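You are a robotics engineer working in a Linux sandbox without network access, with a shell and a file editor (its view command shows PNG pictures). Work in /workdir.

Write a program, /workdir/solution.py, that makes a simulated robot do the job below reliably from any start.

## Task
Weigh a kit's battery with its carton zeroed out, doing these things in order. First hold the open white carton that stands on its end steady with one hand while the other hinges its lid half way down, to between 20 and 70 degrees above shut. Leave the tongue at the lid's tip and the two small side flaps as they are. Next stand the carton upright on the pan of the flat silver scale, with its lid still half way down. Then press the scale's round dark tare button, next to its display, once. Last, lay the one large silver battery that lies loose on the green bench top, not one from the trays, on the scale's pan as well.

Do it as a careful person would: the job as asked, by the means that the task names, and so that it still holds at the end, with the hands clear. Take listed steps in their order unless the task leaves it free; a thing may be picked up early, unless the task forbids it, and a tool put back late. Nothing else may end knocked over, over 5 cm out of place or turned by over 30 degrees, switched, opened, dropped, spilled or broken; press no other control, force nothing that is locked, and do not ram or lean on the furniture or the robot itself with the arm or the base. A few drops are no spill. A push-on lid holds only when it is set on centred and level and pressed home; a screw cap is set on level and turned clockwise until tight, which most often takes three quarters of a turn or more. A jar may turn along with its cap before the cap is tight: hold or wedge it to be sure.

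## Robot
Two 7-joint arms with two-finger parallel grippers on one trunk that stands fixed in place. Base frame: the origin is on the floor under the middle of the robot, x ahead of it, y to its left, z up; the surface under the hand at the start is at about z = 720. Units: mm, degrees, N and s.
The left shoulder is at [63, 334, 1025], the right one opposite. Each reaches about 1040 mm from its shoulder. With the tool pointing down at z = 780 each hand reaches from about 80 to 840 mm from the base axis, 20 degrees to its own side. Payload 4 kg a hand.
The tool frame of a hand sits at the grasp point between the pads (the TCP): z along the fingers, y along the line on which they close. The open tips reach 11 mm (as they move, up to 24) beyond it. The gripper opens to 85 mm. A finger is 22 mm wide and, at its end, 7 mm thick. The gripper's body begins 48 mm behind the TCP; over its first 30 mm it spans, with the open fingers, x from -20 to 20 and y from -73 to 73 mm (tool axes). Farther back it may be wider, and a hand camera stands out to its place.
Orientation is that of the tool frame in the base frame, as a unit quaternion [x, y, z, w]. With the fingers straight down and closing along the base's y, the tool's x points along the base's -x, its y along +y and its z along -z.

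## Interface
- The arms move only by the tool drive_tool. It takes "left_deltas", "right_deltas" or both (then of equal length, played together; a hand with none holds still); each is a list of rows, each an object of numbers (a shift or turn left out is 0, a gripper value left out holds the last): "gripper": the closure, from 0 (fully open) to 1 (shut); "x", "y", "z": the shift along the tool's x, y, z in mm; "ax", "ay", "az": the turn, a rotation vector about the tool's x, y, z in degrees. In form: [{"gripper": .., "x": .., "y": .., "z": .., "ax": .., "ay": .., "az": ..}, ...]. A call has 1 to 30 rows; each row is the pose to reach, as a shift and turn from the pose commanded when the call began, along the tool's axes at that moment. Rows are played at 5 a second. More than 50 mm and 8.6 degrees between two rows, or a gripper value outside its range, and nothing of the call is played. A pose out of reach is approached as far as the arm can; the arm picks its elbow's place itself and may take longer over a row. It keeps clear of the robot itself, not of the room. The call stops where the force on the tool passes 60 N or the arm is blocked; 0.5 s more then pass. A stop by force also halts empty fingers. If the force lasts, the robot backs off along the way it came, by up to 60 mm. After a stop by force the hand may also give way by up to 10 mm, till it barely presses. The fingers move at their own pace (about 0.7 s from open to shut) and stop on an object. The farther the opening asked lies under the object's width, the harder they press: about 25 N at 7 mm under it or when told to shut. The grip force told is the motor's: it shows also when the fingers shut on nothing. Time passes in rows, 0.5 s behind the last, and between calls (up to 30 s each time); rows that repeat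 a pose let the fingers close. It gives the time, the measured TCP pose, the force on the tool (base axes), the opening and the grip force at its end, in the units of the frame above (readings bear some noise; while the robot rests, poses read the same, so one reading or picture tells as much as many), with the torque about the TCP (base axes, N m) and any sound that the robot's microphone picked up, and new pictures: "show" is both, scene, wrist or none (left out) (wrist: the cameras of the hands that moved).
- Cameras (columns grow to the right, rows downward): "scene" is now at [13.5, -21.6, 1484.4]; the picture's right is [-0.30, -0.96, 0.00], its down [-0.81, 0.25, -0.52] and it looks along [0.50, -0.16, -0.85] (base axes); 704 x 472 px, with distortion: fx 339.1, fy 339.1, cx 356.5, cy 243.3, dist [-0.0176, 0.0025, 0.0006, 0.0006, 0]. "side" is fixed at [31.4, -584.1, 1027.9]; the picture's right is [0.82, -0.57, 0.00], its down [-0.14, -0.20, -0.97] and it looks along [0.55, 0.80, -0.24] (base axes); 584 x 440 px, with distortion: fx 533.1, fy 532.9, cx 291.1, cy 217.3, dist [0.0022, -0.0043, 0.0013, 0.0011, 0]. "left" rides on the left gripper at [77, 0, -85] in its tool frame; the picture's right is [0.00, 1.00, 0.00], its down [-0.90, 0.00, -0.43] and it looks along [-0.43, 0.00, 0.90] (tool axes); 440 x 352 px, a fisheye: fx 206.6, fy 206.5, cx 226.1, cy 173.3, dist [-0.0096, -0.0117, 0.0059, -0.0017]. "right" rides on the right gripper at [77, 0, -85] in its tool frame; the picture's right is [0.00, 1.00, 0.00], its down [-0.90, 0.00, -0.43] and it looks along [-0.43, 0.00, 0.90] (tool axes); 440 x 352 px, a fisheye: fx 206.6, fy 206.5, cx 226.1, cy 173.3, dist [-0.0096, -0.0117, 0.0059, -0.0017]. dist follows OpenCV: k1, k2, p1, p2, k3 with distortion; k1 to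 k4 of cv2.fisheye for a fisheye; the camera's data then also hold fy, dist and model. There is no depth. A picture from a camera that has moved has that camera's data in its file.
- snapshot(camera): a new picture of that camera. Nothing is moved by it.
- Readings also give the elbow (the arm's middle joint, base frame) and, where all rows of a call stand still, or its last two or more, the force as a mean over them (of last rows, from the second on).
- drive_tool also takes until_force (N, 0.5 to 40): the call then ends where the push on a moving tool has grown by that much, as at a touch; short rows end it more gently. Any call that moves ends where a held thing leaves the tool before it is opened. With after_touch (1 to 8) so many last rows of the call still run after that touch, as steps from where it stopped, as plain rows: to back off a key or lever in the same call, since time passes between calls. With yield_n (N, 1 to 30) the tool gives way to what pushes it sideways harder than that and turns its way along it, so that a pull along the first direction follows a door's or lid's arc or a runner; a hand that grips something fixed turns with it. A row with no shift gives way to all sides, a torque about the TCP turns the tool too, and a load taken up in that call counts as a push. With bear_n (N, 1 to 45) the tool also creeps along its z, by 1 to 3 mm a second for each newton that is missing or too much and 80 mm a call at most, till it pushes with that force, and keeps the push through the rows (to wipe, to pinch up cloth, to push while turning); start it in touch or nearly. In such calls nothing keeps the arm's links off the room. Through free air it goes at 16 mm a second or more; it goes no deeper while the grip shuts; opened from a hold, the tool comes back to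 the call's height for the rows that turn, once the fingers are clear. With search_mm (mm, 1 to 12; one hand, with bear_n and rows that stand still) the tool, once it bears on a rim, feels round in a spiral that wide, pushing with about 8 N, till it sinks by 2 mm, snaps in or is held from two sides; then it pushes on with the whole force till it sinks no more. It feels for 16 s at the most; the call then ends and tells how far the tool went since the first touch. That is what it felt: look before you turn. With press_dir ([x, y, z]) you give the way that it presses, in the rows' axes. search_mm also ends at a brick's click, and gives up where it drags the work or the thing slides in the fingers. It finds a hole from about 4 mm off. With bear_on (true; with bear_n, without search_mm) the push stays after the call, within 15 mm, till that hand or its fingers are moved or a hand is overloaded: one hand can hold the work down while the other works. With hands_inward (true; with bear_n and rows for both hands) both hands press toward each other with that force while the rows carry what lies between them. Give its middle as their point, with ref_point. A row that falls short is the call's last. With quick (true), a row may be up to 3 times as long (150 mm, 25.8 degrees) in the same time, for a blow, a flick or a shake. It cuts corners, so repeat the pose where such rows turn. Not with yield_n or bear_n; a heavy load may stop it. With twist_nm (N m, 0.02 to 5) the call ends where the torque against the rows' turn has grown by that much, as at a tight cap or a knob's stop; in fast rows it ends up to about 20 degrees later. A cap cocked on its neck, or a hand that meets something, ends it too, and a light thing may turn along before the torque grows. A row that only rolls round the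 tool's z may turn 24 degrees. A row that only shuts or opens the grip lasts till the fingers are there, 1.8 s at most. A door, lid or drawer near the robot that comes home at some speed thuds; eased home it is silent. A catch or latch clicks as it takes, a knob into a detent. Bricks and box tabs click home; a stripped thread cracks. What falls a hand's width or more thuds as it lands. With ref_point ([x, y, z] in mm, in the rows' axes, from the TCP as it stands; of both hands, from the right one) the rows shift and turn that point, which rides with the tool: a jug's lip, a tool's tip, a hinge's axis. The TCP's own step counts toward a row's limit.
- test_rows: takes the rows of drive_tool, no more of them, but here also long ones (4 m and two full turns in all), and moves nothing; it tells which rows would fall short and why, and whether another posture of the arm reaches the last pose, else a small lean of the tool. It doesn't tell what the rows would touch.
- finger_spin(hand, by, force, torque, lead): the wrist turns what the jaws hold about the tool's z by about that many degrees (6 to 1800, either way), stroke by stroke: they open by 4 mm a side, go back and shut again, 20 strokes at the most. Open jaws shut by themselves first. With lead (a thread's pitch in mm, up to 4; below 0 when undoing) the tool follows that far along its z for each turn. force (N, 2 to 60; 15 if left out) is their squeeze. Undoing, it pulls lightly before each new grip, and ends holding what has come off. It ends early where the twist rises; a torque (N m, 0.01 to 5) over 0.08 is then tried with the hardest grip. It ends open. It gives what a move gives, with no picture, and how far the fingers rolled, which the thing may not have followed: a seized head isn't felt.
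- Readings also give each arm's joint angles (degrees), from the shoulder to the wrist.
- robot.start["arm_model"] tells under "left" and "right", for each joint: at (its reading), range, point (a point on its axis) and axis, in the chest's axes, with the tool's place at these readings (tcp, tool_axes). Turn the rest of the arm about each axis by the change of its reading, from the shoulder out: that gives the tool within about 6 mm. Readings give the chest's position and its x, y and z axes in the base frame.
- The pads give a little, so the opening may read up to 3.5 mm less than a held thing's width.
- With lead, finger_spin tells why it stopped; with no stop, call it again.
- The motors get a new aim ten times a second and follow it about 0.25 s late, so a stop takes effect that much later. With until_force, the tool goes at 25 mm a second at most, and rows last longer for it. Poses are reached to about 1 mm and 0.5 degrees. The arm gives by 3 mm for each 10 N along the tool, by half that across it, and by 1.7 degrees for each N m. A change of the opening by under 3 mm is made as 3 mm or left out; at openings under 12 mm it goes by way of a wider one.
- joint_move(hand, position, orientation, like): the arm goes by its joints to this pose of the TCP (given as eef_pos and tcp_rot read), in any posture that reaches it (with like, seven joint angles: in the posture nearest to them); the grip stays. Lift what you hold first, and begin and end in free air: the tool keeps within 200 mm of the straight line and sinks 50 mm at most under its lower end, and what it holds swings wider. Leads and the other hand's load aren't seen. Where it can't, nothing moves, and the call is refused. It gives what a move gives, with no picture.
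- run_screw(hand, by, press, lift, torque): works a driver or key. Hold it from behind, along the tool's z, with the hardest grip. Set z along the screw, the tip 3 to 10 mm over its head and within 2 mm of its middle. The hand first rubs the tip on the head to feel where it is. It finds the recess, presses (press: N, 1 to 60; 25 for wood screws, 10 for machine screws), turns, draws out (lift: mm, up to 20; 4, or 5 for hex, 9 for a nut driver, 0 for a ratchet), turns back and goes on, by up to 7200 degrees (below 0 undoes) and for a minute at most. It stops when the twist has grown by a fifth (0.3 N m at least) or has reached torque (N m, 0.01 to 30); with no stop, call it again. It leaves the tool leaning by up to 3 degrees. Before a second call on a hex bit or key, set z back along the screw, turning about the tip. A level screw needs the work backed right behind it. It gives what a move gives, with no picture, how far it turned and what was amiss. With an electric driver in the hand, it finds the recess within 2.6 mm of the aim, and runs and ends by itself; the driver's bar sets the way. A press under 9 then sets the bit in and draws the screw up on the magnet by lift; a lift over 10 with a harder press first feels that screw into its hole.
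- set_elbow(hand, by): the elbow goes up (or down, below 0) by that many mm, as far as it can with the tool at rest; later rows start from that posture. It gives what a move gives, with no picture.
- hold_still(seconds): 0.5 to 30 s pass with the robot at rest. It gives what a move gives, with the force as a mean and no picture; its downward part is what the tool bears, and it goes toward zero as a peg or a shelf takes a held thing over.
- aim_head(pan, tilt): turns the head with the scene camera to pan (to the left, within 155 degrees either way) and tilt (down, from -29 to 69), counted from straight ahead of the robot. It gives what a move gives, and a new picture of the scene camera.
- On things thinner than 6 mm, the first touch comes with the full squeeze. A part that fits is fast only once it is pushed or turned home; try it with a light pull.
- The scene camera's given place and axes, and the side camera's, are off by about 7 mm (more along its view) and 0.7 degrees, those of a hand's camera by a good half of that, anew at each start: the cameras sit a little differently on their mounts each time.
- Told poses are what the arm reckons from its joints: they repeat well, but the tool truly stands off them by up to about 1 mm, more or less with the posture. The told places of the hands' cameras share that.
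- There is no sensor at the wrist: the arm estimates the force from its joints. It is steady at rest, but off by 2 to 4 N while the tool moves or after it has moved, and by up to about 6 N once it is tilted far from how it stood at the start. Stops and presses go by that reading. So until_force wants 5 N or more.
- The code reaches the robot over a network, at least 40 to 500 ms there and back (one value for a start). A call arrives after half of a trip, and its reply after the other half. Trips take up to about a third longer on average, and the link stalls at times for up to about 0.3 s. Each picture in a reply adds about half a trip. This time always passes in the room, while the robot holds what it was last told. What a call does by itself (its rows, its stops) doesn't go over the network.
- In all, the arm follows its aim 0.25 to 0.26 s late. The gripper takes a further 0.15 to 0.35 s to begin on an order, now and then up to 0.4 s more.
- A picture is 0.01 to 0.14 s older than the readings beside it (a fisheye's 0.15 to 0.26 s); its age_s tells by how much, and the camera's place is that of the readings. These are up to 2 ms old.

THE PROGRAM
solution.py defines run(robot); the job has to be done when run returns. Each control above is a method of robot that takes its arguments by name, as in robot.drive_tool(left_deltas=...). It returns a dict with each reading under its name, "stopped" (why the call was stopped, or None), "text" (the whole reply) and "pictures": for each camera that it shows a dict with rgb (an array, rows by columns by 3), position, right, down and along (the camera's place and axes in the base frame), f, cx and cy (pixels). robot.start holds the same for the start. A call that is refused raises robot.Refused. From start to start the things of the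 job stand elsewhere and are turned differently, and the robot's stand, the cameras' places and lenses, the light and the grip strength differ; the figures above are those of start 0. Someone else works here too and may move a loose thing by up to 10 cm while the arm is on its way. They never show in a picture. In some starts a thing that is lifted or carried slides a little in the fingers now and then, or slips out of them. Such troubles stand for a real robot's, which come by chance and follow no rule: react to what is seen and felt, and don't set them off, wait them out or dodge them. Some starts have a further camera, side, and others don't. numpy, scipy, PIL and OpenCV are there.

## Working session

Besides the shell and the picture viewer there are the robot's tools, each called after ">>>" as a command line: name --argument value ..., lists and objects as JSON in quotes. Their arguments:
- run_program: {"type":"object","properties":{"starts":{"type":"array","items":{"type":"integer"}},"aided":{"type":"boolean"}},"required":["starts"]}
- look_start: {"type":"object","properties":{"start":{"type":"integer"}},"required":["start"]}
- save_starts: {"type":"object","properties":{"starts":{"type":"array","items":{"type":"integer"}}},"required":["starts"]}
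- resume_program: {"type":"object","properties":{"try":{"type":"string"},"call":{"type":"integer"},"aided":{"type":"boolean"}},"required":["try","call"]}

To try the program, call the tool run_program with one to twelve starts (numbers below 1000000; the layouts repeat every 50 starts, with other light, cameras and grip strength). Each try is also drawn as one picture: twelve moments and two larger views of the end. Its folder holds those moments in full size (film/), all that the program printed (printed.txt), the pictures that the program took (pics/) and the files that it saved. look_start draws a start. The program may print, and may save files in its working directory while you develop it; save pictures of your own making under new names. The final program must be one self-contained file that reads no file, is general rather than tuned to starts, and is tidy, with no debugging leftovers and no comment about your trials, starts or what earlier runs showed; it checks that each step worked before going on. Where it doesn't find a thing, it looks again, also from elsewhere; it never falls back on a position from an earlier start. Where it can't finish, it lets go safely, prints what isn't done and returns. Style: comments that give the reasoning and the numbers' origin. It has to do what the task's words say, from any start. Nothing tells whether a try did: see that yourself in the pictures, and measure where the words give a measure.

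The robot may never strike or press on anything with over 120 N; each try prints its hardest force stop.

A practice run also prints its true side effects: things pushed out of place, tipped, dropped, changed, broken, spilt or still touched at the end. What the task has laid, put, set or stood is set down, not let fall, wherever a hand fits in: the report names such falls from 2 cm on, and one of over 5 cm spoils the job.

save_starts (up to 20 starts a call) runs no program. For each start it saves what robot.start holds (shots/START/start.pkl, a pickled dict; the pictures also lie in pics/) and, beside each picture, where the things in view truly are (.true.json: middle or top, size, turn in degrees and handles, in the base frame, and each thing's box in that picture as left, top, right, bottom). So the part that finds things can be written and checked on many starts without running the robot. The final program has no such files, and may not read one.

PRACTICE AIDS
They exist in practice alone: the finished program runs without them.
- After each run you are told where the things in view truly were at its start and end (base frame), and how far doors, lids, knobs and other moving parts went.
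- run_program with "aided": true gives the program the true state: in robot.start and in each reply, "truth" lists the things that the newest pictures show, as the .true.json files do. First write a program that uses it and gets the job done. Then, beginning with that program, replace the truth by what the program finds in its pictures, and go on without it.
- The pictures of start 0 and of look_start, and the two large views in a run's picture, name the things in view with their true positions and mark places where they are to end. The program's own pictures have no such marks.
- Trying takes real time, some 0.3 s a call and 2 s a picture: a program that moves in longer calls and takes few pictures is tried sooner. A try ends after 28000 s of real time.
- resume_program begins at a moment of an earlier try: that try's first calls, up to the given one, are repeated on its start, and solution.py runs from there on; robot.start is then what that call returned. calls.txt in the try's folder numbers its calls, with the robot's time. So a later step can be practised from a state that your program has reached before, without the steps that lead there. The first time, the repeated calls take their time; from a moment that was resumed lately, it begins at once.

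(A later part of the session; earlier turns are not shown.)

View /workdir/dev/m.png

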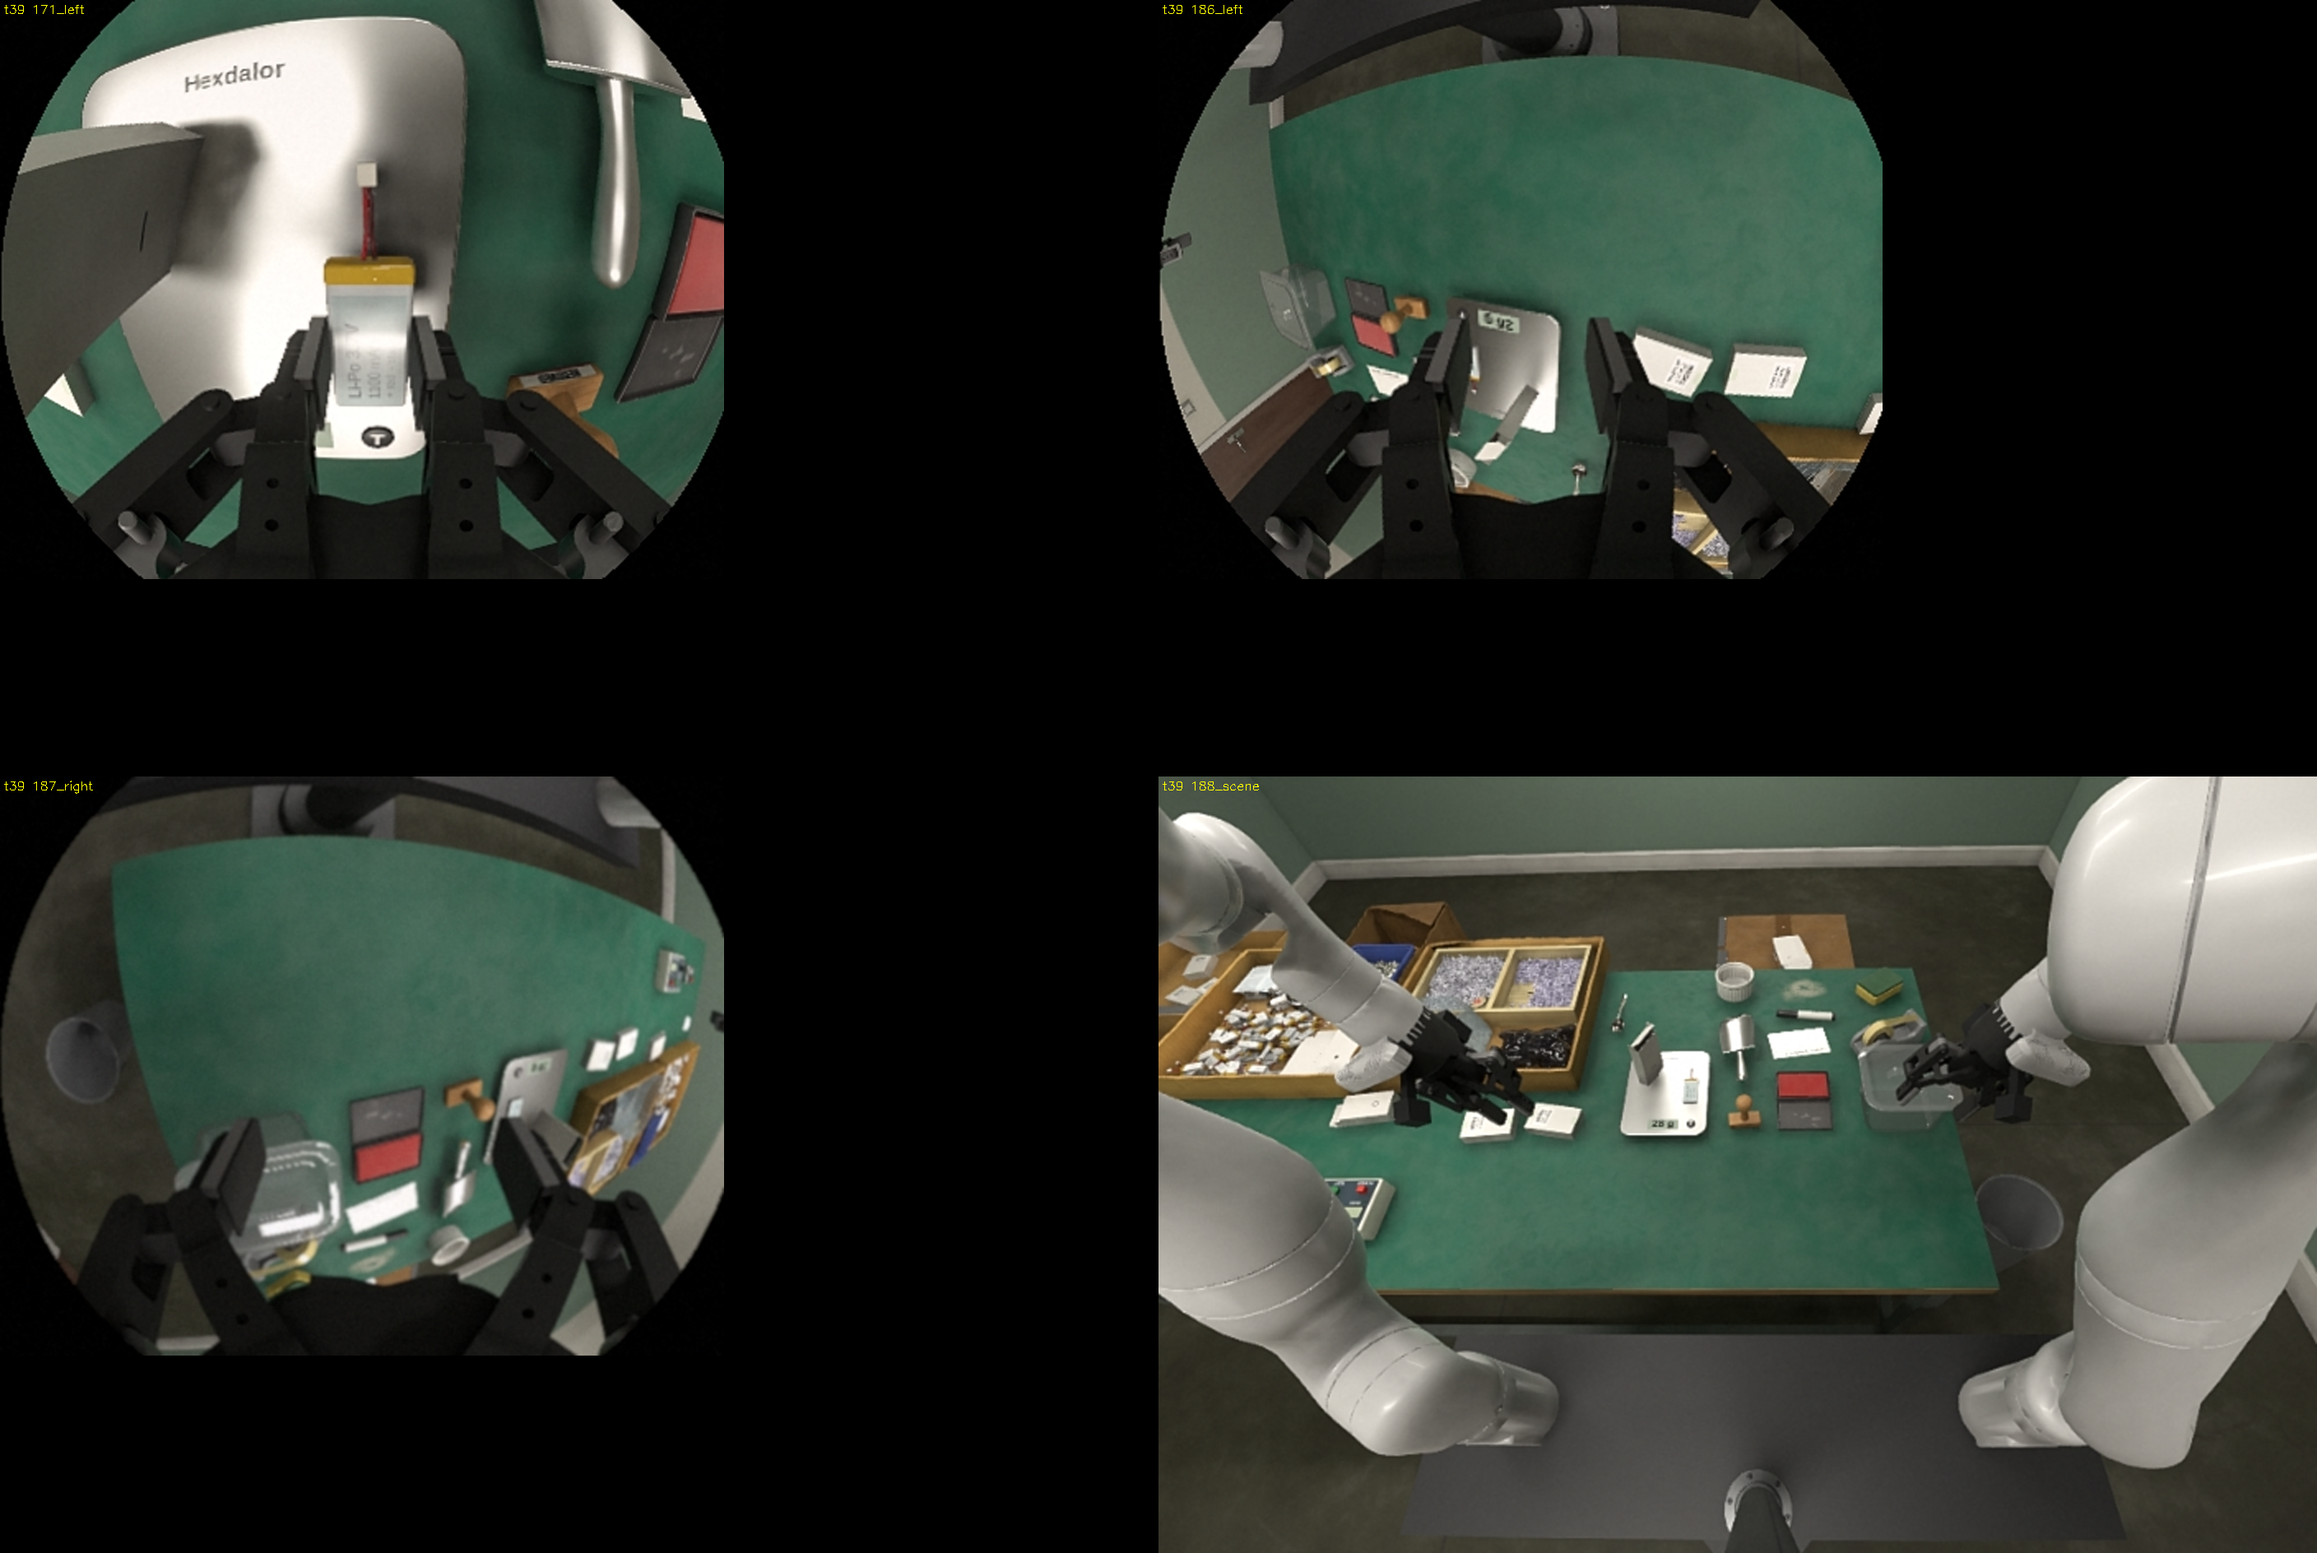

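>>> run_program --starts '[40,41,42,43,44,45,46,47,48,49]' --aided false

```text
start 40: the program ran to its end; ended at 335 s after 137 calls; force stops 0; side effects: carton broken; picture: runs/023_start40/film.png
truly, at the start (base frame, mm): bar-marked carton middle [480.0, -8.0, 769.0], turned -169.0 degrees; bar-marked carton lid middle [483.0, -23.0, 827.0], turned to 118.0 degrees (shut 0.0, open 150.0); packing scale pan top [718.0, 130.0, 738.0], turned -90.0 degrees; packing scale tare button middle [614.0, 75.0, 739.0], slid to -0.0 (shut 0.0, open 2.0); large battery middle [376.0, -123.0, 724.0], turned 80.0 degrees; sealed kit carton middle [630.0, 350.0, 731.0], turned 170.0 degrees; bar-marked carton tongue middle [484.0, -30.0, 841.0], turned to 106.0 degrees (shut 18.0, open 108.0); kit tub lid middle [660.0, -335.0, 826.0], turned 90.0 degrees; bar-marked carton plain-side flap middle [449.0, -16.0, 824.0], turned to 100.0 degrees (shut 0.0, open 120.0); sealed kit carton middle [620.0, 480.0, 731.0], turned -175.0 degrees; clear kit tub middle [660.0, -335.0, 770.0], turned 90.0 degrees; packing scale middle [700.0, 130.0, 729.0], turned -90.0 degrees; rubber stamp middle [630.0, -30.0, 759.0], turned 95.0 degrees; black parts bag middle [818.0, 431.0, 742.0]; ink pad middle [680.0, -150.0, 728.0], turned 90.0 degrees; tester power switch middle [455.0, 647.0, 768.0], slid to -0.0 (shut 0.0, open 12.0)
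truly, at the end (base frame, mm): bar-marked carton middle [728.0, 265.0, 769.0], turned -148.0 degrees; bar-marked carton lid middle [731.0, 261.0, 825.0], turned to 45.9 degrees (shut 0.0, open 150.0); packing scale pan top [718.0, 130.0, 738.0], turned -90.0 degrees; packing scale tare button middle [614.0, 75.0, 739.0], slid to -0.0 (shut 0.0, open 2.0); large battery middle [376.0, -123.0, 724.0], turned 80.0 degrees; tester power switch middle [455.0, 647.0, 768.0], slid to -0.0 (shut 0.0, open 12.0); test key middle [454.0, 702.0, 765.0], slid to -0.0 (shut 0.0, open 4.0); charger tester middle [430.0, 700.0, 746.0], turned 90.0 degrees; sealed kit carton middle [620.0, 480.0, 731.0], turned -175.0 degrees; kit tub lid middle [660.0, -335.0, 826.0], turned 90.0 degrees; clear kit tub middle [660.0, -335.0, 770.0], turned 90.0 degrees; sealed kit carton middle [630.0, 350.0, 731.0], turned 170.0 degrees; add key middle [443.0, 883.0, 759.0], slid to -0.0 (shut 0.0, open 4.0)
truly, parts that move: bar-marked carton lid turns from 0 (shut) to 150 (open) degrees: 118 at the start, 43 to 118 on the way, 45.9 at the end; packing scale tare button slides from 0 (shut) to 2 (open) mm: -0 at the start, -0 to -0 on the way, -0 at the end; bar-marked carton tongue turns from 18 (shut) to 108 (open) degrees: 106 at the start, 106 to 106.2 on the way, 106.2 at the end; bar-marked carton plain-side flap turns from 0 (shut) to 120 (open) degrees: 100 at the start, 98.9 to 100 on the way, 98.9 at the end; tester power switch slides from 0 (shut) to 12 (open) mm: -0 at the start, -0 to -0 on the way, -0 at the end; test key slides from 0 (shut) to 4 (open) mm: -0 at the start, -0 to -0 on the way, -0 at the end; bar-marked carton seam-side flap turns from 0 (shut) to 120 (open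) degrees: 100 at the start, 98.9 to 100 on the way, 98.9 at the end; add key slides from 0 (shut) to 4 (open) mm: -0 at the start, -0 to -0 on the way, -0 at the end
Trouble: the left hand was stopped: stopped in row 5 (left hand): the arm was blocked; the commanded pose is now the measured one.
Trouble: no hand has a way to the carton.
Trouble: the carton is not where it was.
Trouble: the carton is not where it was.
Trouble: the carton is not where it was.
Not done: stand the carton on the pan; press the tare button; lay the battery on the pan.

start 41: the program ran to its end; ended at 224 s after 173 calls; force stops 0; side effects: none; picture: runs/023_start41/film.png
truly, at the start (base frame, mm): bar-marked carton middle [413.0, 89.0, 769.0], turned 150.0 degrees; bar-marked carton lid middle [405.0, 76.0, 827.0], turned to 118.0 degrees (shut 0.0, open 150.0); packing scale pan top [668.0, 180.0, 738.0], turned -90.0 degrees; packing scale tare button middle [564.0, 125.0, 739.0], slid to -0.0 (shut 0.0, open 2.0); large battery middle [368.0, -111.0, 724.0], turned -75.0 degrees; sealed kit carton middle [580.0, 400.0, 731.0], turned 170.0 degrees; kit tub lid middle [610.0, -285.0, 826.0], turned 90.0 degrees; bar-marked carton seam-side flap middle [440.0, 71.0, 824.0], turned to 100.0 degrees (shut 0.0, open 120.0); bar-marked carton tongue middle [401.0, 69.0, 841.0], turned to 106.0 degrees (shut 18.0, open 108.0); rubber stamp middle [580.0, 20.0, 759.0], turned 95.0 degrees; sealed kit carton middle [570.0, 530.0, 731.0], turned -175.0 degrees; ink pad middle [630.0, -100.0, 728.0], turned 90.0 degrees; bar-marked carton plain-side flap middle [384.0, 104.0, 824.0], turned to 100.0 degrees (shut 0.0, open 120.0); packing scale middle [650.0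, 180.0, 729.0], turned -90.0 degrees; clear kit tub middle [610.0, -285.0, 770.0], turned 90.0 degrees; black parts bag middle [768.0, 481.0, 742.0]
truly, at the end (base frame, mm): bar-marked carton middle [694.0, 218.0, 787.0], turned -173.0 degrees; bar-marked carton lid middle [694.0, 214.0, 843.0], turned to 45.0 degrees (shut 0.0, open 150.0); packing scale pan top [668.0, 180.0, 738.0], turned -90.0 degrees; packing scale tare button middle [564.0, 125.0, 739.0], slid to -0.0 (shut 0.0, open 2.0); large battery middle [627.0, 173.0, 742.0], turned 90.0 degrees; kit tub lid middle [610.0, -285.0, 826.0], turned 90.0 degrees; clear kit tub middle [610.0, -285.0, 770.0], turned 90.0 degrees; bar-marked carton plain-side flap middle [662.0, 212.0, 842.0], turned to 99.2 degrees (shut 0.0, open 120.0); sealed kit carton middle [580.0, 400.0, 731.0], turned 170.0 degrees; bar-marked carton tongue middle [693.0, 225.0, 854.0], turned to 106.1 degrees (shut 18.0, open 108.0); sealed kit carton middle [570.0, 530.0, 731.0], turned -175.0 degrees; bar-marked carton seam-side flap middle [726.0, 220.0, 842.0], turned to 99.2 degrees (shut 0.0, open 120.0); ink pad middle [630.0, -100.0, 728.0], turned 90.0 degrees; packing scale middle [650.0, 180.0, 729.0], turned -90.0 degrees; rubber stamp middle [580.0, 20.0, 759.0], turned 95.0 degrees; tester power switch middle [405.0, 697.0, 768.0], slid to -0.0 (shut 0.0, open 12.0)
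truly, parts that move: bar-marked carton lid turns from 0 (shut) to 150 (open) degrees: 118 at the start, 43 to 118 on the way, 45 at the end; packing scale tare button slides from 0 (shut) to 2 (open) mm: -0 at the start, -0 to -0 on the way, -0 at the end; bar-marked carton seam-side flap turns from 0 (shut) to 120 (open) degrees: 100 at the start, 99.2 to 100 on the way, 99.2 at the end; bar-marked carton tongue turns from 18 (shut) to 108 (open) degrees: 106 at the start, 106 to 106.1 on the way, 106.1 at the end; bar-marked carton plain-side flap turns from 0 (shut) to 120 (open) degrees: 100 at the start, 99.2 to 100 on the way, 99.2 at the end; tester power switch slides from 0 (shut) to 12 (open) mm: -0 at the start, -0 to -0 on the way, -0 at the end
Done: the carton stands on the pan with its lid at about 42 degrees, the scale is tared and the battery lies on the pan.

start 42: the program ran to its end; ended at 256 s after 184 calls; force stops 0; side effects: none; picture: runs/023_start42/film.png
truly, at the start (base frame, mm): bar-marked carton middle [440.0, 124.0, 769.0], turned -78.0 degrees; bar-marked carton lid middle [455.0, 127.0, 827.0], turned to 118.0 degrees (shut 0.0, open 150.0); packing scale pan top [668.0, 180.0, 738.0], turned -90.0 degrees; packing scale tare button middle [564.0, 125.0, 739.0], slid to -0.0 (shut 0.0, open 2.0); large battery middle [280.0, 38.0, 724.0], turned 34.0 degrees; sealed kit carton middle [580.0, 400.0, 731.0], turned 170.0 degrees; bar-marked carton seam-side flap middle [435.0, 156.0, 824.0], turned to 100.0 degrees (shut 0.0, open 120.0); bar-marked carton tongue middle [462.0, 129.0, 841.0], turned to 106.0 degrees (shut 18.0, open 108.0); bar-marked carton plain-side flap middle [448.0, 93.0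, 824.0], turned to 100.0 degrees (shut 0.0, open 120.0); sealed kit carton middle [570.0, 530.0, 731.0], turned -175.0 degrees; packing scale middle [650.0, 180.0, 729.0], turned -90.0 degrees; rubber stamp middle [580.0, 20.0, 759.0], turned 95.0 degrees; kit tub lid middle [610.0, -285.0, 826.0], turned 90.0 degrees; black parts bag middle [768.0, 481.0, 742.0]; ink pad middle [630.0, -100.0, 728.0], turned 90.0 degrees; clear kit tub middle [610.0, -285.0, 770.0], turned 90.0 degrees
truly, at the end (base frame, mm): bar-marked carton middle [716.0, 204.0, 787.0], turned -94.0 degrees; bar-marked carton lid middle [721.0, 204.0, 843.0], turned to 48.8 degrees (shut 0.0, open 150.0); packing scale pan top [668.0, 180.0, 738.0], turned -90.0 degrees; packing scale tare button middle [564.0, 125.0, 739.0], slid to -0.0 (shut 0.0, open 2.0); large battery middle [669.0, 137.0, 742.0], turned -15.0 degrees; kit tub lid middle [610.0, -285.0, 826.0], turned 90.0 degrees; clear kit tub middle [610.0, -285.0, 770.0], turned 90.0 degrees; sealed kit carton middle [580.0, 400.0, 731.0], turned 170.0 degrees; bar-marked carton tongue middle [710.0, 205.0, 855.0], turned to 106.1 degrees (shut 18.0, open 108.0); sealed kit carton middle [570.0, 530.0, 731.0], turned -175.0 degrees; bar-marked carton plain-side flap middle [716.0, 172.0, 842.0], turned to 99.4 degrees (shut 0.0, open 120.0); ink pad middle [630.0, -100.0, 728.0], turned 90.0 degrees; packing scale middle [650.0, 180.0, 729.0], turned -90.0 degrees; rubber stamp middle [580.0, 20.0, 759.0], turned 95.0 degrees; tester power switch middle [405.0, 697.0, 768.0], slid to -0.0 (shut 0.0, open 12.0)
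truly, parts that move: bar-marked carton lid turns from 0 (shut) to 150 (open) degrees: 118 at the start, 47.4 to 118 on the way, 48.8 at the end; packing scale tare button slides from 0 (shut) to 2 (open) mm: -0 at the start, -0 to -0 on the way, -0 at the end; bar-marked carton seam-side flap turns from 0 (shut) to 120 (open) degrees: 100 at the start, 99.4 to 100 on the way, 99.4 at the end; bar-marked carton tongue turns from 18 (shut) to 108 (open) degrees: 106 at the start, 106 to 106.1 on the way, 106.1 at the end; bar-marked carton plain-side flap turns from 0 (shut) to 120 (open) degrees: 100 at the start, 99.4 to 100 on the way, 99.4 at the end; tester power switch slides from 0 (shut) to 12 (open) mm: -0 at the start, -0 to -0 on the way, -0 at the end; test key slides from 0 (shut) to 4 (open) mm: -0 at the start, -0 to -0 on the way, -0 at the end
Done: the carton stands on the pan with its lid at about 48 degrees, the scale is tared and the battery lies on the pan.

start 43: the program ran to its end; ended at 278 s after 182 calls; force stops 0; side effects: none; picture: runs/023_start43/film.png
truly, at the start (base frame, mm): bar-marked carton middle [374.0, 59.0, 769.0], turned 115.0 degrees; bar-marked carton lid middle [360.0, 52.0, 827.0], turned to 118.0 degrees (shut 0.0, open 150.0); packing scale pan top [618.0, 130.0, 738.0], turned -90.0 degrees; packing scale tare button middle [514.0, 75.0, 739.0], slid to -0.0 (shut 0.0, open 2.0); large battery middle [368.0, -328.0, 724.0], turned -124.0 degrees; sealed kit carton middle [530.0, 350.0, 731.0], turned 170.0 degrees; packing scale middle [600.0, 130.0, 729.0], turned -90.0 degrees; bar-marked carton seam-side flap middle [386.0, 29.0, 824.0], turned to 100.0 degrees (shut 0.0, open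 120.0); kit tub lid middle [560.0, -335.0, 826.0], turned 90.0 degrees; rubber stamp middle [530.0, -30.0, 759.0], turned 95.0 degrees; bar-marked carton tongue middle [353.0, 49.0, 841.0], turned to 106.0 degrees (shut 18.0, open 108.0); ink pad middle [580.0, -150.0, 728.0], turned 90.0 degrees; bar-marked carton plain-side flap middle [359.0, 87.0, 824.0], turned to 100.0 degrees (shut 0.0, open 120.0); black parts bag middle [718.0, 431.0, 742.0]; sealed kit carton middle [520.0, 480.0, 731.0], turned -175.0 degrees; clear kit tub middle [560.0, -335.0, 770.0], turned 90.0 degrees
truly, at the end (base frame, mm): bar-marked carton middle [645.0, 157.0, 787.0], turned 44.0 degrees; bar-marked carton lid middle [642.0, 160.0, 843.0], turned to 46.9 degrees (shut 0.0, open 150.0); packing scale pan top [618.0, 130.0, 738.0], turned -90.0 degrees; packing scale tare button middle [514.0, 75.0, 739.0], slid to -0.0 (shut 0.0, open 2.0); large battery middle [571.0, 108.0, 742.0], turned 90.0 degrees; kit tub lid middle [560.0, -335.0, 826.0], turned 90.0 degrees; sealed kit carton middle [530.0, 350.0, 731.0], turned 170.0 degrees; clear kit tub middle [560.0, -335.0, 770.0], turned 90.0 degrees; sealed kit carton middle [520.0, 480.0, 731.0], turned -175.0 degrees; bar-marked carton tongue middle [650.0, 152.0, 855.0], turned to 106.1 degrees (shut 18.0, open 108.0); ink pad middle [580.0, -150.0, 728.0], turned 90.0 degrees; rubber stamp middle [530.0, -30.0, 759.0], turned 95.0 degrees; packing scale middle [600.0, 130.0, 729.0], turned -90.0 degrees; tester power switch middle [355.0, 647.0, 768.0], slid to -0.0 (shut 0.0, open 12.0); black parts bag middle [718.0, 431.0, 742.0]; test key middle [354.0, 702.0, 765.0], slid to -0.0 (shut 0.0, open 4.0)
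truly, parts that move: bar-marked carton lid turns from 0 (shut) to 150 (open) degrees: 118 at the start, 45.3 to 118 on the way, 46.9 at the end; packing scale tare button slides from 0 (shut) to 2 (open) mm: -0 at the start, -0 to -0 on the way, -0 at the end; bar-marked carton seam-side flap turns from 0 (shut) to 120 (open) degrees: 100 at the start, 99.3 to 100 on the way, 99.3 at the end; bar-marked carton tongue turns from 18 (shut) to 108 (open) degrees: 106 at the start, 106 to 106.1 on the way, 106.1 at the end; bar-marked carton plain-side flap turns from 0 (shut) to 120 (open) degrees: 100 at the start, 99.3 to 100 on the way, 99.3 at the end; tester power switch slides from 0 (shut) to 12 (open) mm: -0 at the start, -0 to -0 on the way, -0 at the end; test key slides from 0 (shut) to 4 (open) mm: -0 at the start, -0 to -0 on the way, -0 at the end; add key slides from 0 (shut) to 4 (open) mm: -0 at the start, -0 to -0 on the way, -0 at the end
Trouble: the battery is not where it was.
Done: the carton stands on the pan with its lid at about 45 degrees, the scale is tared and the battery lies on the pan.

start 44: the program ran to its end; ended at 194 s after 155 calls; force stops 0; side effects: none; picture: runs/023_start44/film.png
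truly, at the start (base frame, mm): bar-marked carton middle [499.0, 120.0, 769.0], turned -70.0 degrees; bar-marked carton lid middle [514.0, 125.0, 827.0], turned to 118.0 degrees (shut 0.0, open 150.0); packing scale pan top [668.0, 180.0, 738.0], turned -90.0 degrees; packing scale tare button middle [564.0, 125.0, 739.0], slid to -0.0 (shut 0.0, open 2.0); large battery middle [410.0, 201.0, 724.0], turned 129.0 degrees; sealed kit carton middle [570.0, 530.0, 731.0], turned -175.0 degrees; sealed kit carton middle [580.0, 400.0, 731.0], turned 170.0 degrees; bar-marked carton plain-side flap middle [512.0, 90.0, 824.0], turned to 100.0 degrees (shut 0.0, open 120.0); tester power switch middle [405.0, 697.0, 768.0], slid to -0.0 (shut 0.0, open 12.0); bar-marked carton tongue middle [521.0, 128.0, 841.0], turned to 106.0 degrees (shut 18.0, open 108.0); kit tub lid middle [610.0, -285.0, 826.0], turned 90.0 degrees; bar-marked carton seam-side flap middle [490.0, 151.0, 824.0], turned to 100.0 degrees (shut 0.0, open 120.0); black parts bag middle [768.0, 481.0, 742.0]; rubber stamp middle [580.0, 20.0, 759.0], turned 95.0 degrees; test key middle [404.0, 752.0, 765.0], slid to -0.0 (shut 0.0, open 4.0); charger tester middle [380.0, 750.0, 746.0], turned 90.0 degrees
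truly, at the end (base frame, mm): bar-marked carton middle [701.0, 210.0, 787.0], turned -56.0 degrees; bar-marked carton lid middle [704.0, 212.0, 843.0], turned to 42.7 degrees (shut 0.0, open 150.0); packing scale pan top [668.0, 180.0, 738.0], turned -90.0 degrees; packing scale tare button middle [564.0, 125.0, 739.0], slid to -0.0 (shut 0.0, open 2.0); large battery middle [646.0, 172.0, 742.0], turned 76.0 degrees; kit tub lid middle [610.0, -285.0, 826.0], turned 90.0 degrees; clear kit tub middle [610.0, -285.0, 770.0], turned 90.0 degrees; sealed kit carton middle [580.0, 400.0, 731.0], turned 170.0 degrees; bar-marked carton tongue middle [694.0, 205.0, 853.0], turned to 106.1 degrees (shut 18.0, open 108.0); sealed kit carton middle [570.0, 530.0, 731.0], turned -175.0 degrees; ink pad middle [630.0, -100.0, 728.0], turned 90.0 degrees; packing scale middle [650.0, 180.0, 729.0], turned -90.0 degrees; rubber stamp middle [580.0, 20.0, 759.0], turned 95.0 degrees; tester power switch middle [405.0, 697.0, 768.0], slid to -0.0 (shut 0.0, open 12.0)
truly, parts that move: bar-marked carton lid turns from 0 (shut) to 150 (open) degrees: 118 at the start, 41.2 to 118 on the way, 42.7 at the end; packing scale tare button slides from 0 (shut) to 2 (open) mm: -0 at the start, -0 to -0 on the way, -0 at the end; bar-marked carton plain-side flap turns from 0 (shut) to 120 (open) degrees: 100 at the start, 99.4 to 100 on the way, 99.4 at the end; tester power switch slides from 0 (shut) to 12 (open) mm: -0 at the start, -0 to -0 on the way, -0 at the end; bar-marked carton tongue turns from 18 (shut) to 108 (open) degrees: 106 at the start, 106 to 106.1 on the way, 106.1 at the end; bar-marked carton seam-side flap turns from 0 (shut) to 120 (open) degrees: 100 at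 the start, 99.4 to 100 on the way, 99.4 at the end; test key slides from 0 (shut) to 4 (open) mm: -0 at the start, -0 to -0 on the way, -0 at the end
Done: the carton stands on the pan with its lid at about 42 degrees, the scale is tared and the battery lies on the pan.

start 45: the program ran to its end; ended at 225 s after 164 calls; force stops 0; side effects: none; picture: runs/023_start45/film.png
truly, at the start (base frame, mm): bar-marked carton middle [407.0, 37.0, 769.0], turned -15.0 degrees; bar-marked carton lid middle [411.0, 52.0, 827.0], turned to 118.0 degrees (shut 0.0, open 150.0); packing scale pan top [668.0, 80.0, 738.0], turned -90.0 degrees; packing scale tare button middle [564.0, 25.0, 739.0], slid to -0.0 (shut 0.0, open 2.0); large battery middle [339.0, -57.0, 724.0], turned -62.0 degrees; rubber stamp middle [580.0, -80.0, 759.0], turned 95.0 degrees; bar-marked carton tongue middle [413.0, 59.0, 841.0], turned to 106.0 degrees (shut 18.0, open 108.0); bar-marked carton plain-side flap middle [439.0, 31.0, 824.0], turned to 100.0 degrees (shut 0.0, open 120.0); kit tub lid middle [610.0, -385.0, 826.0], turned 90.0 degrees; ink pad middle [630.0, -200.0, 728.0], turned 90.0 degrees; sealed kit carton middle [580.0, 300.0, 731.0], turned 170.0 degrees; bar-marked carton seam-side flap middle [376.0, 47.0, 824.0], turned to 100.0 degrees (shut 0.0, open 120.0); clear kit tub middle [610.0, -385.0, 770.0], turned 90.0 degrees; sealed kit carton middle [570.0, 430.0, 731.0], turned -175.0 degrees; packing scale middle [650.0, 80.0, 729.0], turned -90.0 degrees; parts scoop middle [770.0, -65.0, 741.0], turned -175.0 degrees
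truly, at the end (base frame, mm): bar-marked carton middle [695.0, 111.0, 787.0], turned -29.0 degrees; bar-marked carton lid middle [696.0, 114.0, 843.0], turned to 42.7 degrees (shut 0.0, open 150.0); packing scale pan top [668.0, 80.0, 738.0], turned -90.0 degrees; packing scale tare button middle [564.0, 25.0, 739.0], slid to -0.0 (shut 0.0, open 2.0); large battery middle [629.0, 65.0, 742.0], turned 90.0 degrees; kit tub lid middle [610.0, -385.0, 826.0], turned 90.0 degrees; sealed kit carton middle [580.0, 300.0, 731.0], turned 170.0 degrees; sealed kit carton middle [570.0, 430.0, 731.0], turned -175.0 degrees; rubber stamp middle [580.0, -80.0, 759.0], turned 95.0 degrees; clear kit tub middle [610.0, -385.0, 770.0], turned 90.0 degrees; tester power switch middle [405.0, 597.0, 768.0], slid to -0.0 (shut 0.0, open 12.0); ink pad middle [630.0, -200.0, 728.0], turned 90.0 degrees; bar-marked carton tongue middle [691.0, 104.0, 853.0], turned to 106.1 degrees (shut 18.0, open 108.0); test key middle [404.0, 652.0, 765.0], slid to -0.0 (shut 0.0, open 4.0); charger tester middle [380.0, 650.0, 746.0], turned 90.0 degrees; packing scale middle [650.0, 80.0, 729.0], turned -90.0 degrees
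truly, parts that move: bar-marked carton lid turns from 0 (shut) to 150 (open) degrees: 118 at the start, 41 to 118 on the way, 42.7 at the end; packing scale tare button slides from 0 (shut) to 2 (open) mm: -0 at the start, -0 to -0 on the way, -0 at the end; bar-marked carton tongue turns from 18 (shut) to 108 (open) degrees: 106 at the start, 106 to 106.1 on the way, 106.1 at the end; bar-marked carton plain-side flap turns from 0 (shut) to 120 (open) degrees: 100 at the start, 99.3 to 100 on the way, 99.3 at the end; bar-marked carton seam-side flap turns from 0 (shut) to 120 (open) degrees: 100 at the start, 99.3 to 100 on the way, 99.3 at the end; tester power switch slides from 0 (shut) to 12 (open) mm: -0 at the start, -0 to -0 on the way, -0 at the end; test key slides from 0 (shut) to 4 (open) mm: -0 at the start, -0 to -0 on the way, -0 at the end; add key slides from 0 (shut) to 4 (open) mm: -0 at the start, -0 to -0 on the way, -0 at the end
Done: the carton stands on the pan with its lid at about 40 degrees, the scale is tared and the battery lies on the pan.

start 46: the program ran to its end; ended at 229 s after 161 calls; force stops 0; side effects: none; picture: runs/023_start46/film.png
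truly, at the start (base frame, mm): bar-marked carton middle [412.0, 112.0, 769.0], turned 132.0 degrees; bar-marked carton lid middle [400.0, 102.0, 827.0], turned to 118.0 degrees (shut 0.0, open 150.0); packing scale pan top [618.0, 130.0, 738.0], turned -90.0 degrees; packing scale tare button middle [514.0, 75.0, 739.0], slid to -0.0 (shut 0.0, open 2.0); large battery middle [382.0, -26.0, 724.0], turned 149.0 degrees; sealed kit carton middle [530.0, 350.0, 731.0], turned 170.0 degrees; bar-marked carton tongue middle [395.0, 97.0, 841.0], turned to 106.0 degrees (shut 18.0, open 108.0); bar-marked carton seam-side flap middle [432.0, 87.0, 824.0], turned to 100.0 degrees (shut 0.0, open 120.0); bar-marked carton plain-side flap middle [389.0, 135.0, 824.0], turned to 100.0 degrees (shut 0.0, open 120.0); sealed kit carton middle [520.0, 480.0, 731.0], turned -175.0 degrees; rubber stamp middle [530.0, -30.0, 759.0], turned 95.0 degrees; black parts bag middle [718.0, 431.0, 742.0]; packing scale middle [600.0, 130.0, 729.0], turned -90.0 degrees; kit tub lid middle [560.0, -335.0, 826.0], turned 90.0 degrees; ink pad middle [580.0, -150.0, 728.0], turned 90.0 degrees; clear kit tub middle [560.0, -335.0, 770.0], turned 90.0 degrees
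truly, at the end (base frame, mm): bar-marked carton middle [643.0, 158.0, 787.0], turned -150.0 degrees; bar-marked carton lid middle [645.0, 155.0, 843.0], turned to 42.2 degrees (shut 0.0, open 150.0); packing scale pan top [618.0, 130.0, 738.0], turned -90.0 degrees; packing scale tare button middle [514.0, 75.0, 739.0], slid to -0.0 (shut 0.0, open 2.0); large battery middle [576.0, 111.0, 742.0], turned 90.0 degrees; kit tub lid middle [560.0, -335.0, 826.0], turned 90.0 degrees; sealed kit carton middle [530.0, 350.0, 731.0], turned 170.0 degrees; clear kit tub middle [560.0, -335.0, 770.0], turned 90.0 degrees; bar-marked carton tongue middle [639.0, 165.0, 853.0], turned to 106.1 degrees (shut 18.0, open 108.0); sealed kit carton middle [520.0, 480.0, 731.0], turned -175.0 degrees; ink pad middle [580.0, -150.0, 728.0], turned 90.0 degrees; rubber stamp middle [530.0, -30.0, 759.0], turned 95.0 degrees; bar-marked carton seam-side flap middle [672.0, 173.0, 842.0], turned to 99.3 degrees (shut 0.0, open 120.0); packing scale middle [600.0, 130.0, 729.0], turned -90.0 degrees; tester power switch middle [355.0, 647.0, 768.0], slid to -0.0 (shut 0.0, open 12.0); black parts bag middle [718.0, 431.0, 742.0]
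truly, parts that move: bar-marked carton lid turns from 0 (shut) to 150 (open) degrees: 118 at the start, 40.4 to 118 on the way, 42.2 at the end; packing scale tare button slides from 0 (shut) to 2 (open) mm: -0 at the start, -0 to -0 on the way, -0 at the end; bar-marked carton tongue turns from 18 (shut) to 108 (open) degrees: 106 at the start, 106 to 106.1 on the way, 106.1 at the end; bar-marked carton seam-side flap turns from 0 (shut) to 120 (open) degrees: 100 at the start, 99.3 to 100 on the way, 99.3 at the end; bar-marked carton plain-side flap turns from 0 (shut) to 120 (open) degrees: 100 at the start, 99.3 to 100 on the way, 99.3 at the end; tester power switch slides from 0 (shut) to 12 (open) mm: -0 at the start, -0 to -0 on the way, -0 at the end; test key slides from 0 (shut) to 4 (open) mm: -0 at the start, -0 to -0 on the way, -0 at the end; add key slides from 0 (shut) to 4 (open) mm: -0 at the start, -0 to -0 on the way, -0 at the end
Done: the carton stands on the pan with its lid at about 38 degrees, the scale is tared and the battery lies on the pan.

start 47: the program ran to its end; ended at 295 s after 160 calls; force stops 0; side effects: none; picture: runs/023_start47/film.png
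truly, at the start (base frame, mm): bar-marked carton middle [415.0, 102.0, 769.0], turned -13.0 degrees; bar-marked carton lid middle [419.0, 117.0, 827.0], turned to 118.0 degrees (shut 0.0, open 150.0); packing scale pan top [618.0, 230.0, 738.0], turned -90.0 degrees; packing scale tare button middle [514.0, 175.0, 739.0], slid to -0.0 (shut 0.0, open 2.0); large battery middle [369.0, -212.0, 724.0], turned 175.0 degrees; bar-marked carton plain-side flap middle [447.0, 97.0, 824.0], turned to 100.0 degrees (shut 0.0, open 120.0); bar-marked carton tongue middle [420.0, 124.0, 841.0], turned to 106.0 degrees (shut 18.0, open 108.0); bar-marked carton seam-side flap middle [384.0, 111.0, 824.0], turned to 100.0 degrees (shut 0.0, open 120.0); rubber stamp middle [530.0, 70.0, 759.0], turned 95.0 degrees; kit tub lid middle [560.0, -235.0, 826.0], turned 90.0 degrees; ink pad middle [580.0, -50.0, 728.0], turned 90.0 degrees; clear kit tub middle [560.0, -235.0, 770.0], turned 90.0 degrees; sealed kit carton middle [530.0, 450.0, 731.0], turned 170.0 degrees; parts scoop middle [720.0, 85.0, 741.0], turned -175.0 degrees; lot card middle [750.0, -50.0, 720.0], turned 99.0 degrees; sealed kit carton middle [520.0, 580.0, 731.0], turned -175.0 degrees
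truly, at the end (base frame, mm): bar-marked carton middle [656.0, 257.0, 787.0], turned 77.0 degrees; bar-marked carton lid middle [651.0, 258.0, 844.0], turned to 52.2 degrees (shut 0.0, open 150.0); packing scale pan top [618.0, 230.0, 738.0], turned -90.0 degrees; packing scale tare button middle [514.0, 175.0, 739.0], slid to -0.0 (shut 0.0, open 2.0); large battery middle [589.0, 219.0, 742.0], turned 76.0 degrees; kit tub lid middle [560.0, -235.0, 826.0], turned 90.0 degrees; clear kit tub middle [560.0, -235.0, 770.0], turned 90.0 degrees; bar-marked carton tongue middle [661.0, 256.0, 856.0], turned to 106.2 degrees (shut 18.0, open 108.0); bar-marked carton plain-side flap middle [661.0, 288.0, 842.0], turned to 99.0 degrees (shut 0.0, open 120.0); sealed kit carton middle [530.0, 450.0, 731.0], turned 170.0 degrees; packing scale middle [600.0, 230.0, 729.0], turned -90.0 degrees; ink pad middle [580.0, -50.0, 728.0], turned 90.0 degrees; rubber stamp middle [530.0, 70.0, 759.0], turned 95.0 degrees; sealed kit carton middle [520.0, 580.0, 731.0], turned -175.0 degrees; tape dispenser middle [740.0, -240.0, 756.0], turned 114.0 degrees
truly, parts that move: bar-marked carton lid turns from 0 (shut) to 150 (open) degrees: 118 at the start, 50 to 118 on the way, 52.2 at the end; packing scale tare button slides from 0 (shut) to 2 (open) mm: -0 at the start, -0 to -0 on the way, -0 at the end; bar-marked carton plain-side flap turns from 0 (shut) to 120 (open) degrees: 100 at the start, 99 to 100 on the way, 99 at the end; bar-marked carton tongue turns from 18 (shut) to 108 (open) degrees: 106 at the start, 106 to 106.2 on the way, 106.2 at the end; bar-marked carton seam-side flap turns from 0 (shut) to 120 (open) degrees: 100 at the start, 99 to 100 on the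 way, 99 at the end; tester power switch slides from 0 (shut) to 12 (open) mm: -0 at the start, -0 to -0 on the way, -0 at the end
Done: the carton stands on the pan with its lid at about 50 degrees, the scale is tared and the battery lies on the pan.

start 48: the program ran to its end; ended at 244 s after 153 calls; force stops 0; side effects: none; picture: runs/023_start48/film.png
truly, at the start (base frame, mm): bar-marked carton middle [444.0, 62.0, 769.0], turned 58.0 degrees; bar-marked carton lid middle [431.0, 71.0, 827.0], turned to 118.0 degrees (shut 0.0, open 150.0); packing scale pan top [618.0, 130.0, 738.0], turned -90.0 degrees; packing scale tare button middle [514.0, 75.0, 739.0], slid to -0.0 (shut 0.0, open 2.0); large battery middle [361.0, 141.0, 724.0], turned 17.0 degrees; bar-marked carton plain-side flap middle [459.0, 90.0, 824.0], turned to 100.0 degrees (shut 0.0, open 120.0); bar-marked carton tongue middle [425.0, 74.0, 841.0], turned to 106.0 degrees (shut 18.0, open 108.0); bar-marked carton seam-side flap middle [425.0, 36.0, 824.0], turned to 100.0 degrees (shut 0.0, open 120.0); sealed kit carton middle [530.0, 350.0, 731.0], turned 170.0 degrees; packing scale middle [600.0, 130.0, 729.0], turned -90.0 degrees; kit tub lid middle [560.0, -335.0, 826.0], turned 90.0 degrees; rubber stamp middle [530.0, -30.0, 759.0], turned 95.0 degrees; sealed kit carton middle [520.0, 480.0, 731.0], turned -175.0 degrees; ink pad middle [580.0, -150.0, 728.0], turned 90.0 degrees; clear kit tub middle [560.0, -335.0, 770.0], turned 90.0 degrees; black parts bag middle [718.0, 431.0, 742.0]
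truly, at the end (base frame, mm): bar-marked carton middle [657.0, 155.0, 787.0], turned 103.0 degrees; bar-marked carton lid middle [653.0, 154.0, 843.0], turned to 47.1 degrees (shut 0.0, open 150.0); packing scale pan top [618.0, 130.0, 738.0], turned -90.0 degrees; packing scale tare button middle [514.0, 75.0, 739.0], slid to -0.0 (shut 0.0, open 2.0); large battery middle [607.0, 84.0, 742.0], turned -15.0 degrees; kit tub lid middle [560.0, -335.0, 826.0], turned 90.0 degrees; sealed kit carton middle [530.0, 350.0, 731.0], turned 170.0 degrees; clear kit tub middle [560.0, -335.0, 770.0], turned 90.0 degrees; bar-marked carton plain-side flap middle [648.0, 186.0, 842.0], turned to 99.3 degrees (shut 0.0, open 120.0); sealed kit carton middle [520.0, 480.0, 731.0], turned -175.0 degrees; ink pad middle [580.0, -150.0, 728.0], turned 90.0 degrees; rubber stamp middle [530.0, -30.0, 759.0], turned 95.0 degrees; bar-marked carton tongue middle [664.0, 156.0, 855.0], turned to 106.1 degrees (shut 18.0, open 108.0); bar-marked carton seam-side flap middle [662.0, 123.0, 842.0], turned to 99.3 degrees (shut 0.0, open 120.0); packing scale middle [600.0, 130.0, 729.0], turned -90.0 degrees; tester power switch middle [355.0, 647.0, 768.0], slid to -0.0 (shut 0.0, open 12.0)
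truly, parts that move: bar-marked carton lid turns from 0 (shut) to 150 (open) degrees: 118 at the start, 45.6 to 118 on the way, 47.1 at the end; packing scale tare button slides from 0 (shut) to 2 (open) mm: -0 at the start, -0 to -0 on the way, -0 at the end; bar-marked carton plain-side flap turns from 0 (shut) to 120 (open) degrees: 100 at the start, 99.3 to 100 on the way, 99.3 at the end; bar-marked carton tongue turns from 18 (shut) to 108 (open) degrees: 106 at the start, 106 to 106.1 on the way, 106.1 at the end; bar-marked carton seam-side flap turns from 0 (shut) to 120 (open) degrees: 100 at the start, 99.3 to 100 on the way, 99.3 at the end; tester power switch slides from 0 (shut) to 12 (open) mm: -0 at the start, -0 to -0 on the way, -0 at the end; test key slides from 0 (shut) to 4 (open) mm: -0 at the start, -0 to -0 on the way, -0 at the end; add key slides from 0 (shut) to 4 (open) mm: -0 at the start, -0 to -0 on the way, -0 at the end
Done: the carton stands on the pan with its lid at about 45 degrees, the scale is tared and the battery lies on the pan.

start 49: the program ran to its end; ended at 382 s after 192 calls; force stops 0; side effects: none; picture: runs/023_start49/film.png
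truly, at the start (base frame, mm): bar-marked carton middle [504.0, 101.0, 769.0], turned -31.0 degrees; bar-marked carton lid middle [512.0, 115.0, 827.0], turned to 118.0 degrees (shut 0.0, open 150.0); packing scale pan top [768.0, 180.0, 738.0], turned -90.0 degrees; packing scale tare button middle [664.0, 125.0, 739.0], slid to -0.0 (shut 0.0, open 2.0); large battery middle [363.0, -161.0, 724.0], turned 76.0 degrees; bar-marked carton tongue middle [516.0, 121.0, 841.0], turned to 106.0 degrees (shut 18.0, open 108.0); bar-marked carton seam-side flap middle [478.0, 120.0, 824.0], turned to 100.0 degrees (shut 0.0, open 120.0); bar-marked carton plain-side flap middle [532.0, 86.0, 824.0], turned to 100.0 degrees (shut 0.0, open 120.0); rubber stamp middle [680.0, 20.0, 759.0], turned 95.0 degrees; kit tub lid middle [710.0, -285.0, 826.0], turned 90.0 degrees; sealed kit carton middle [680.0, 400.0, 731.0], turned 170.0 degrees; clear kit tub middle [710.0, -285.0, 770.0], turned 90.0 degrees; ink pad middle [730.0, -100.0, 728.0], turned 90.0 degrees; packing scale middle [750.0, 180.0, 729.0], turned -90.0 degrees
truly, at the end (base frame, mm): bar-marked carton middle [796.0, 215.0, 787.0], turned 22.0 degrees; bar-marked carton lid middle [795.0, 219.0, 843.0], turned to 49.1 degrees (shut 0.0, open 150.0); packing scale pan top [768.0, 180.0, 738.0], turned -90.0 degrees; packing scale tare button middle [664.0, 125.0, 739.0], slid to -0.0 (shut 0.0, open 2.0); large battery middle [729.0, 165.0, 742.0], turned 92.0 degrees; kit tub lid middle [710.0, -285.0, 826.0], turned 90.0 degrees; clear kit tub middle [710.0, -285.0, 770.0], turned 90.0 degrees; sealed kit carton middle [680.0, 400.0, 731.0], turned 170.0 degrees; bar-marked carton seam-side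 flap middle [766.0, 205.0, 842.0], turned to 98.9 degrees (shut 0.0, open 120.0); sealed kit carton middle [670.0, 530.0, 731.0], turned -175.0 degrees; bar-marked carton tongue middle [799.0, 209.0, 855.0], turned to 106.2 degrees (shut 18.0, open 108.0); tester power switch middle [505.0, 697.0, 768.0], slid to -0.0 (shut 0.0, open 12.0)
truly, parts that move: bar-marked carton lid turns from 0 (shut) to 150 (open) degrees: 118 at the start, 46.5 to 118 on the way, 49.1 at the end; packing scale tare button slides from 0 (shut) to 2 (open) mm: -0 at the start, -0 to -0 on the way, -0 at the end; bar-marked carton tongue turns from 18 (shut) to 108 (open) degrees: 106 at the start, 106 to 106.2 on the way, 106.2 at the end; bar-marked carton seam-side flap turns from 0 (shut) to 120 (open) degrees: 100 at the start, 98.9 to 100 on the way, 98.9 at the end; bar-marked carton plain-side flap turns from 0 (shut) to 120 (open) degrees: 100 at the start, 98.9 to 100 on the way, 98.9 at the end; tester power switch slides from 0 (shut) to 12 (open) mm: -0 at the start, -0 to -0 on the way, -0 at the end; test key slides from 0 (shut) to 4 (open) mm: -0 at the start, -0 to -0 on the way, -0 at the end
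Done: the carton stands on the pan with its lid at about 48 degrees, the scale is tared and the battery lies on the pan.
```

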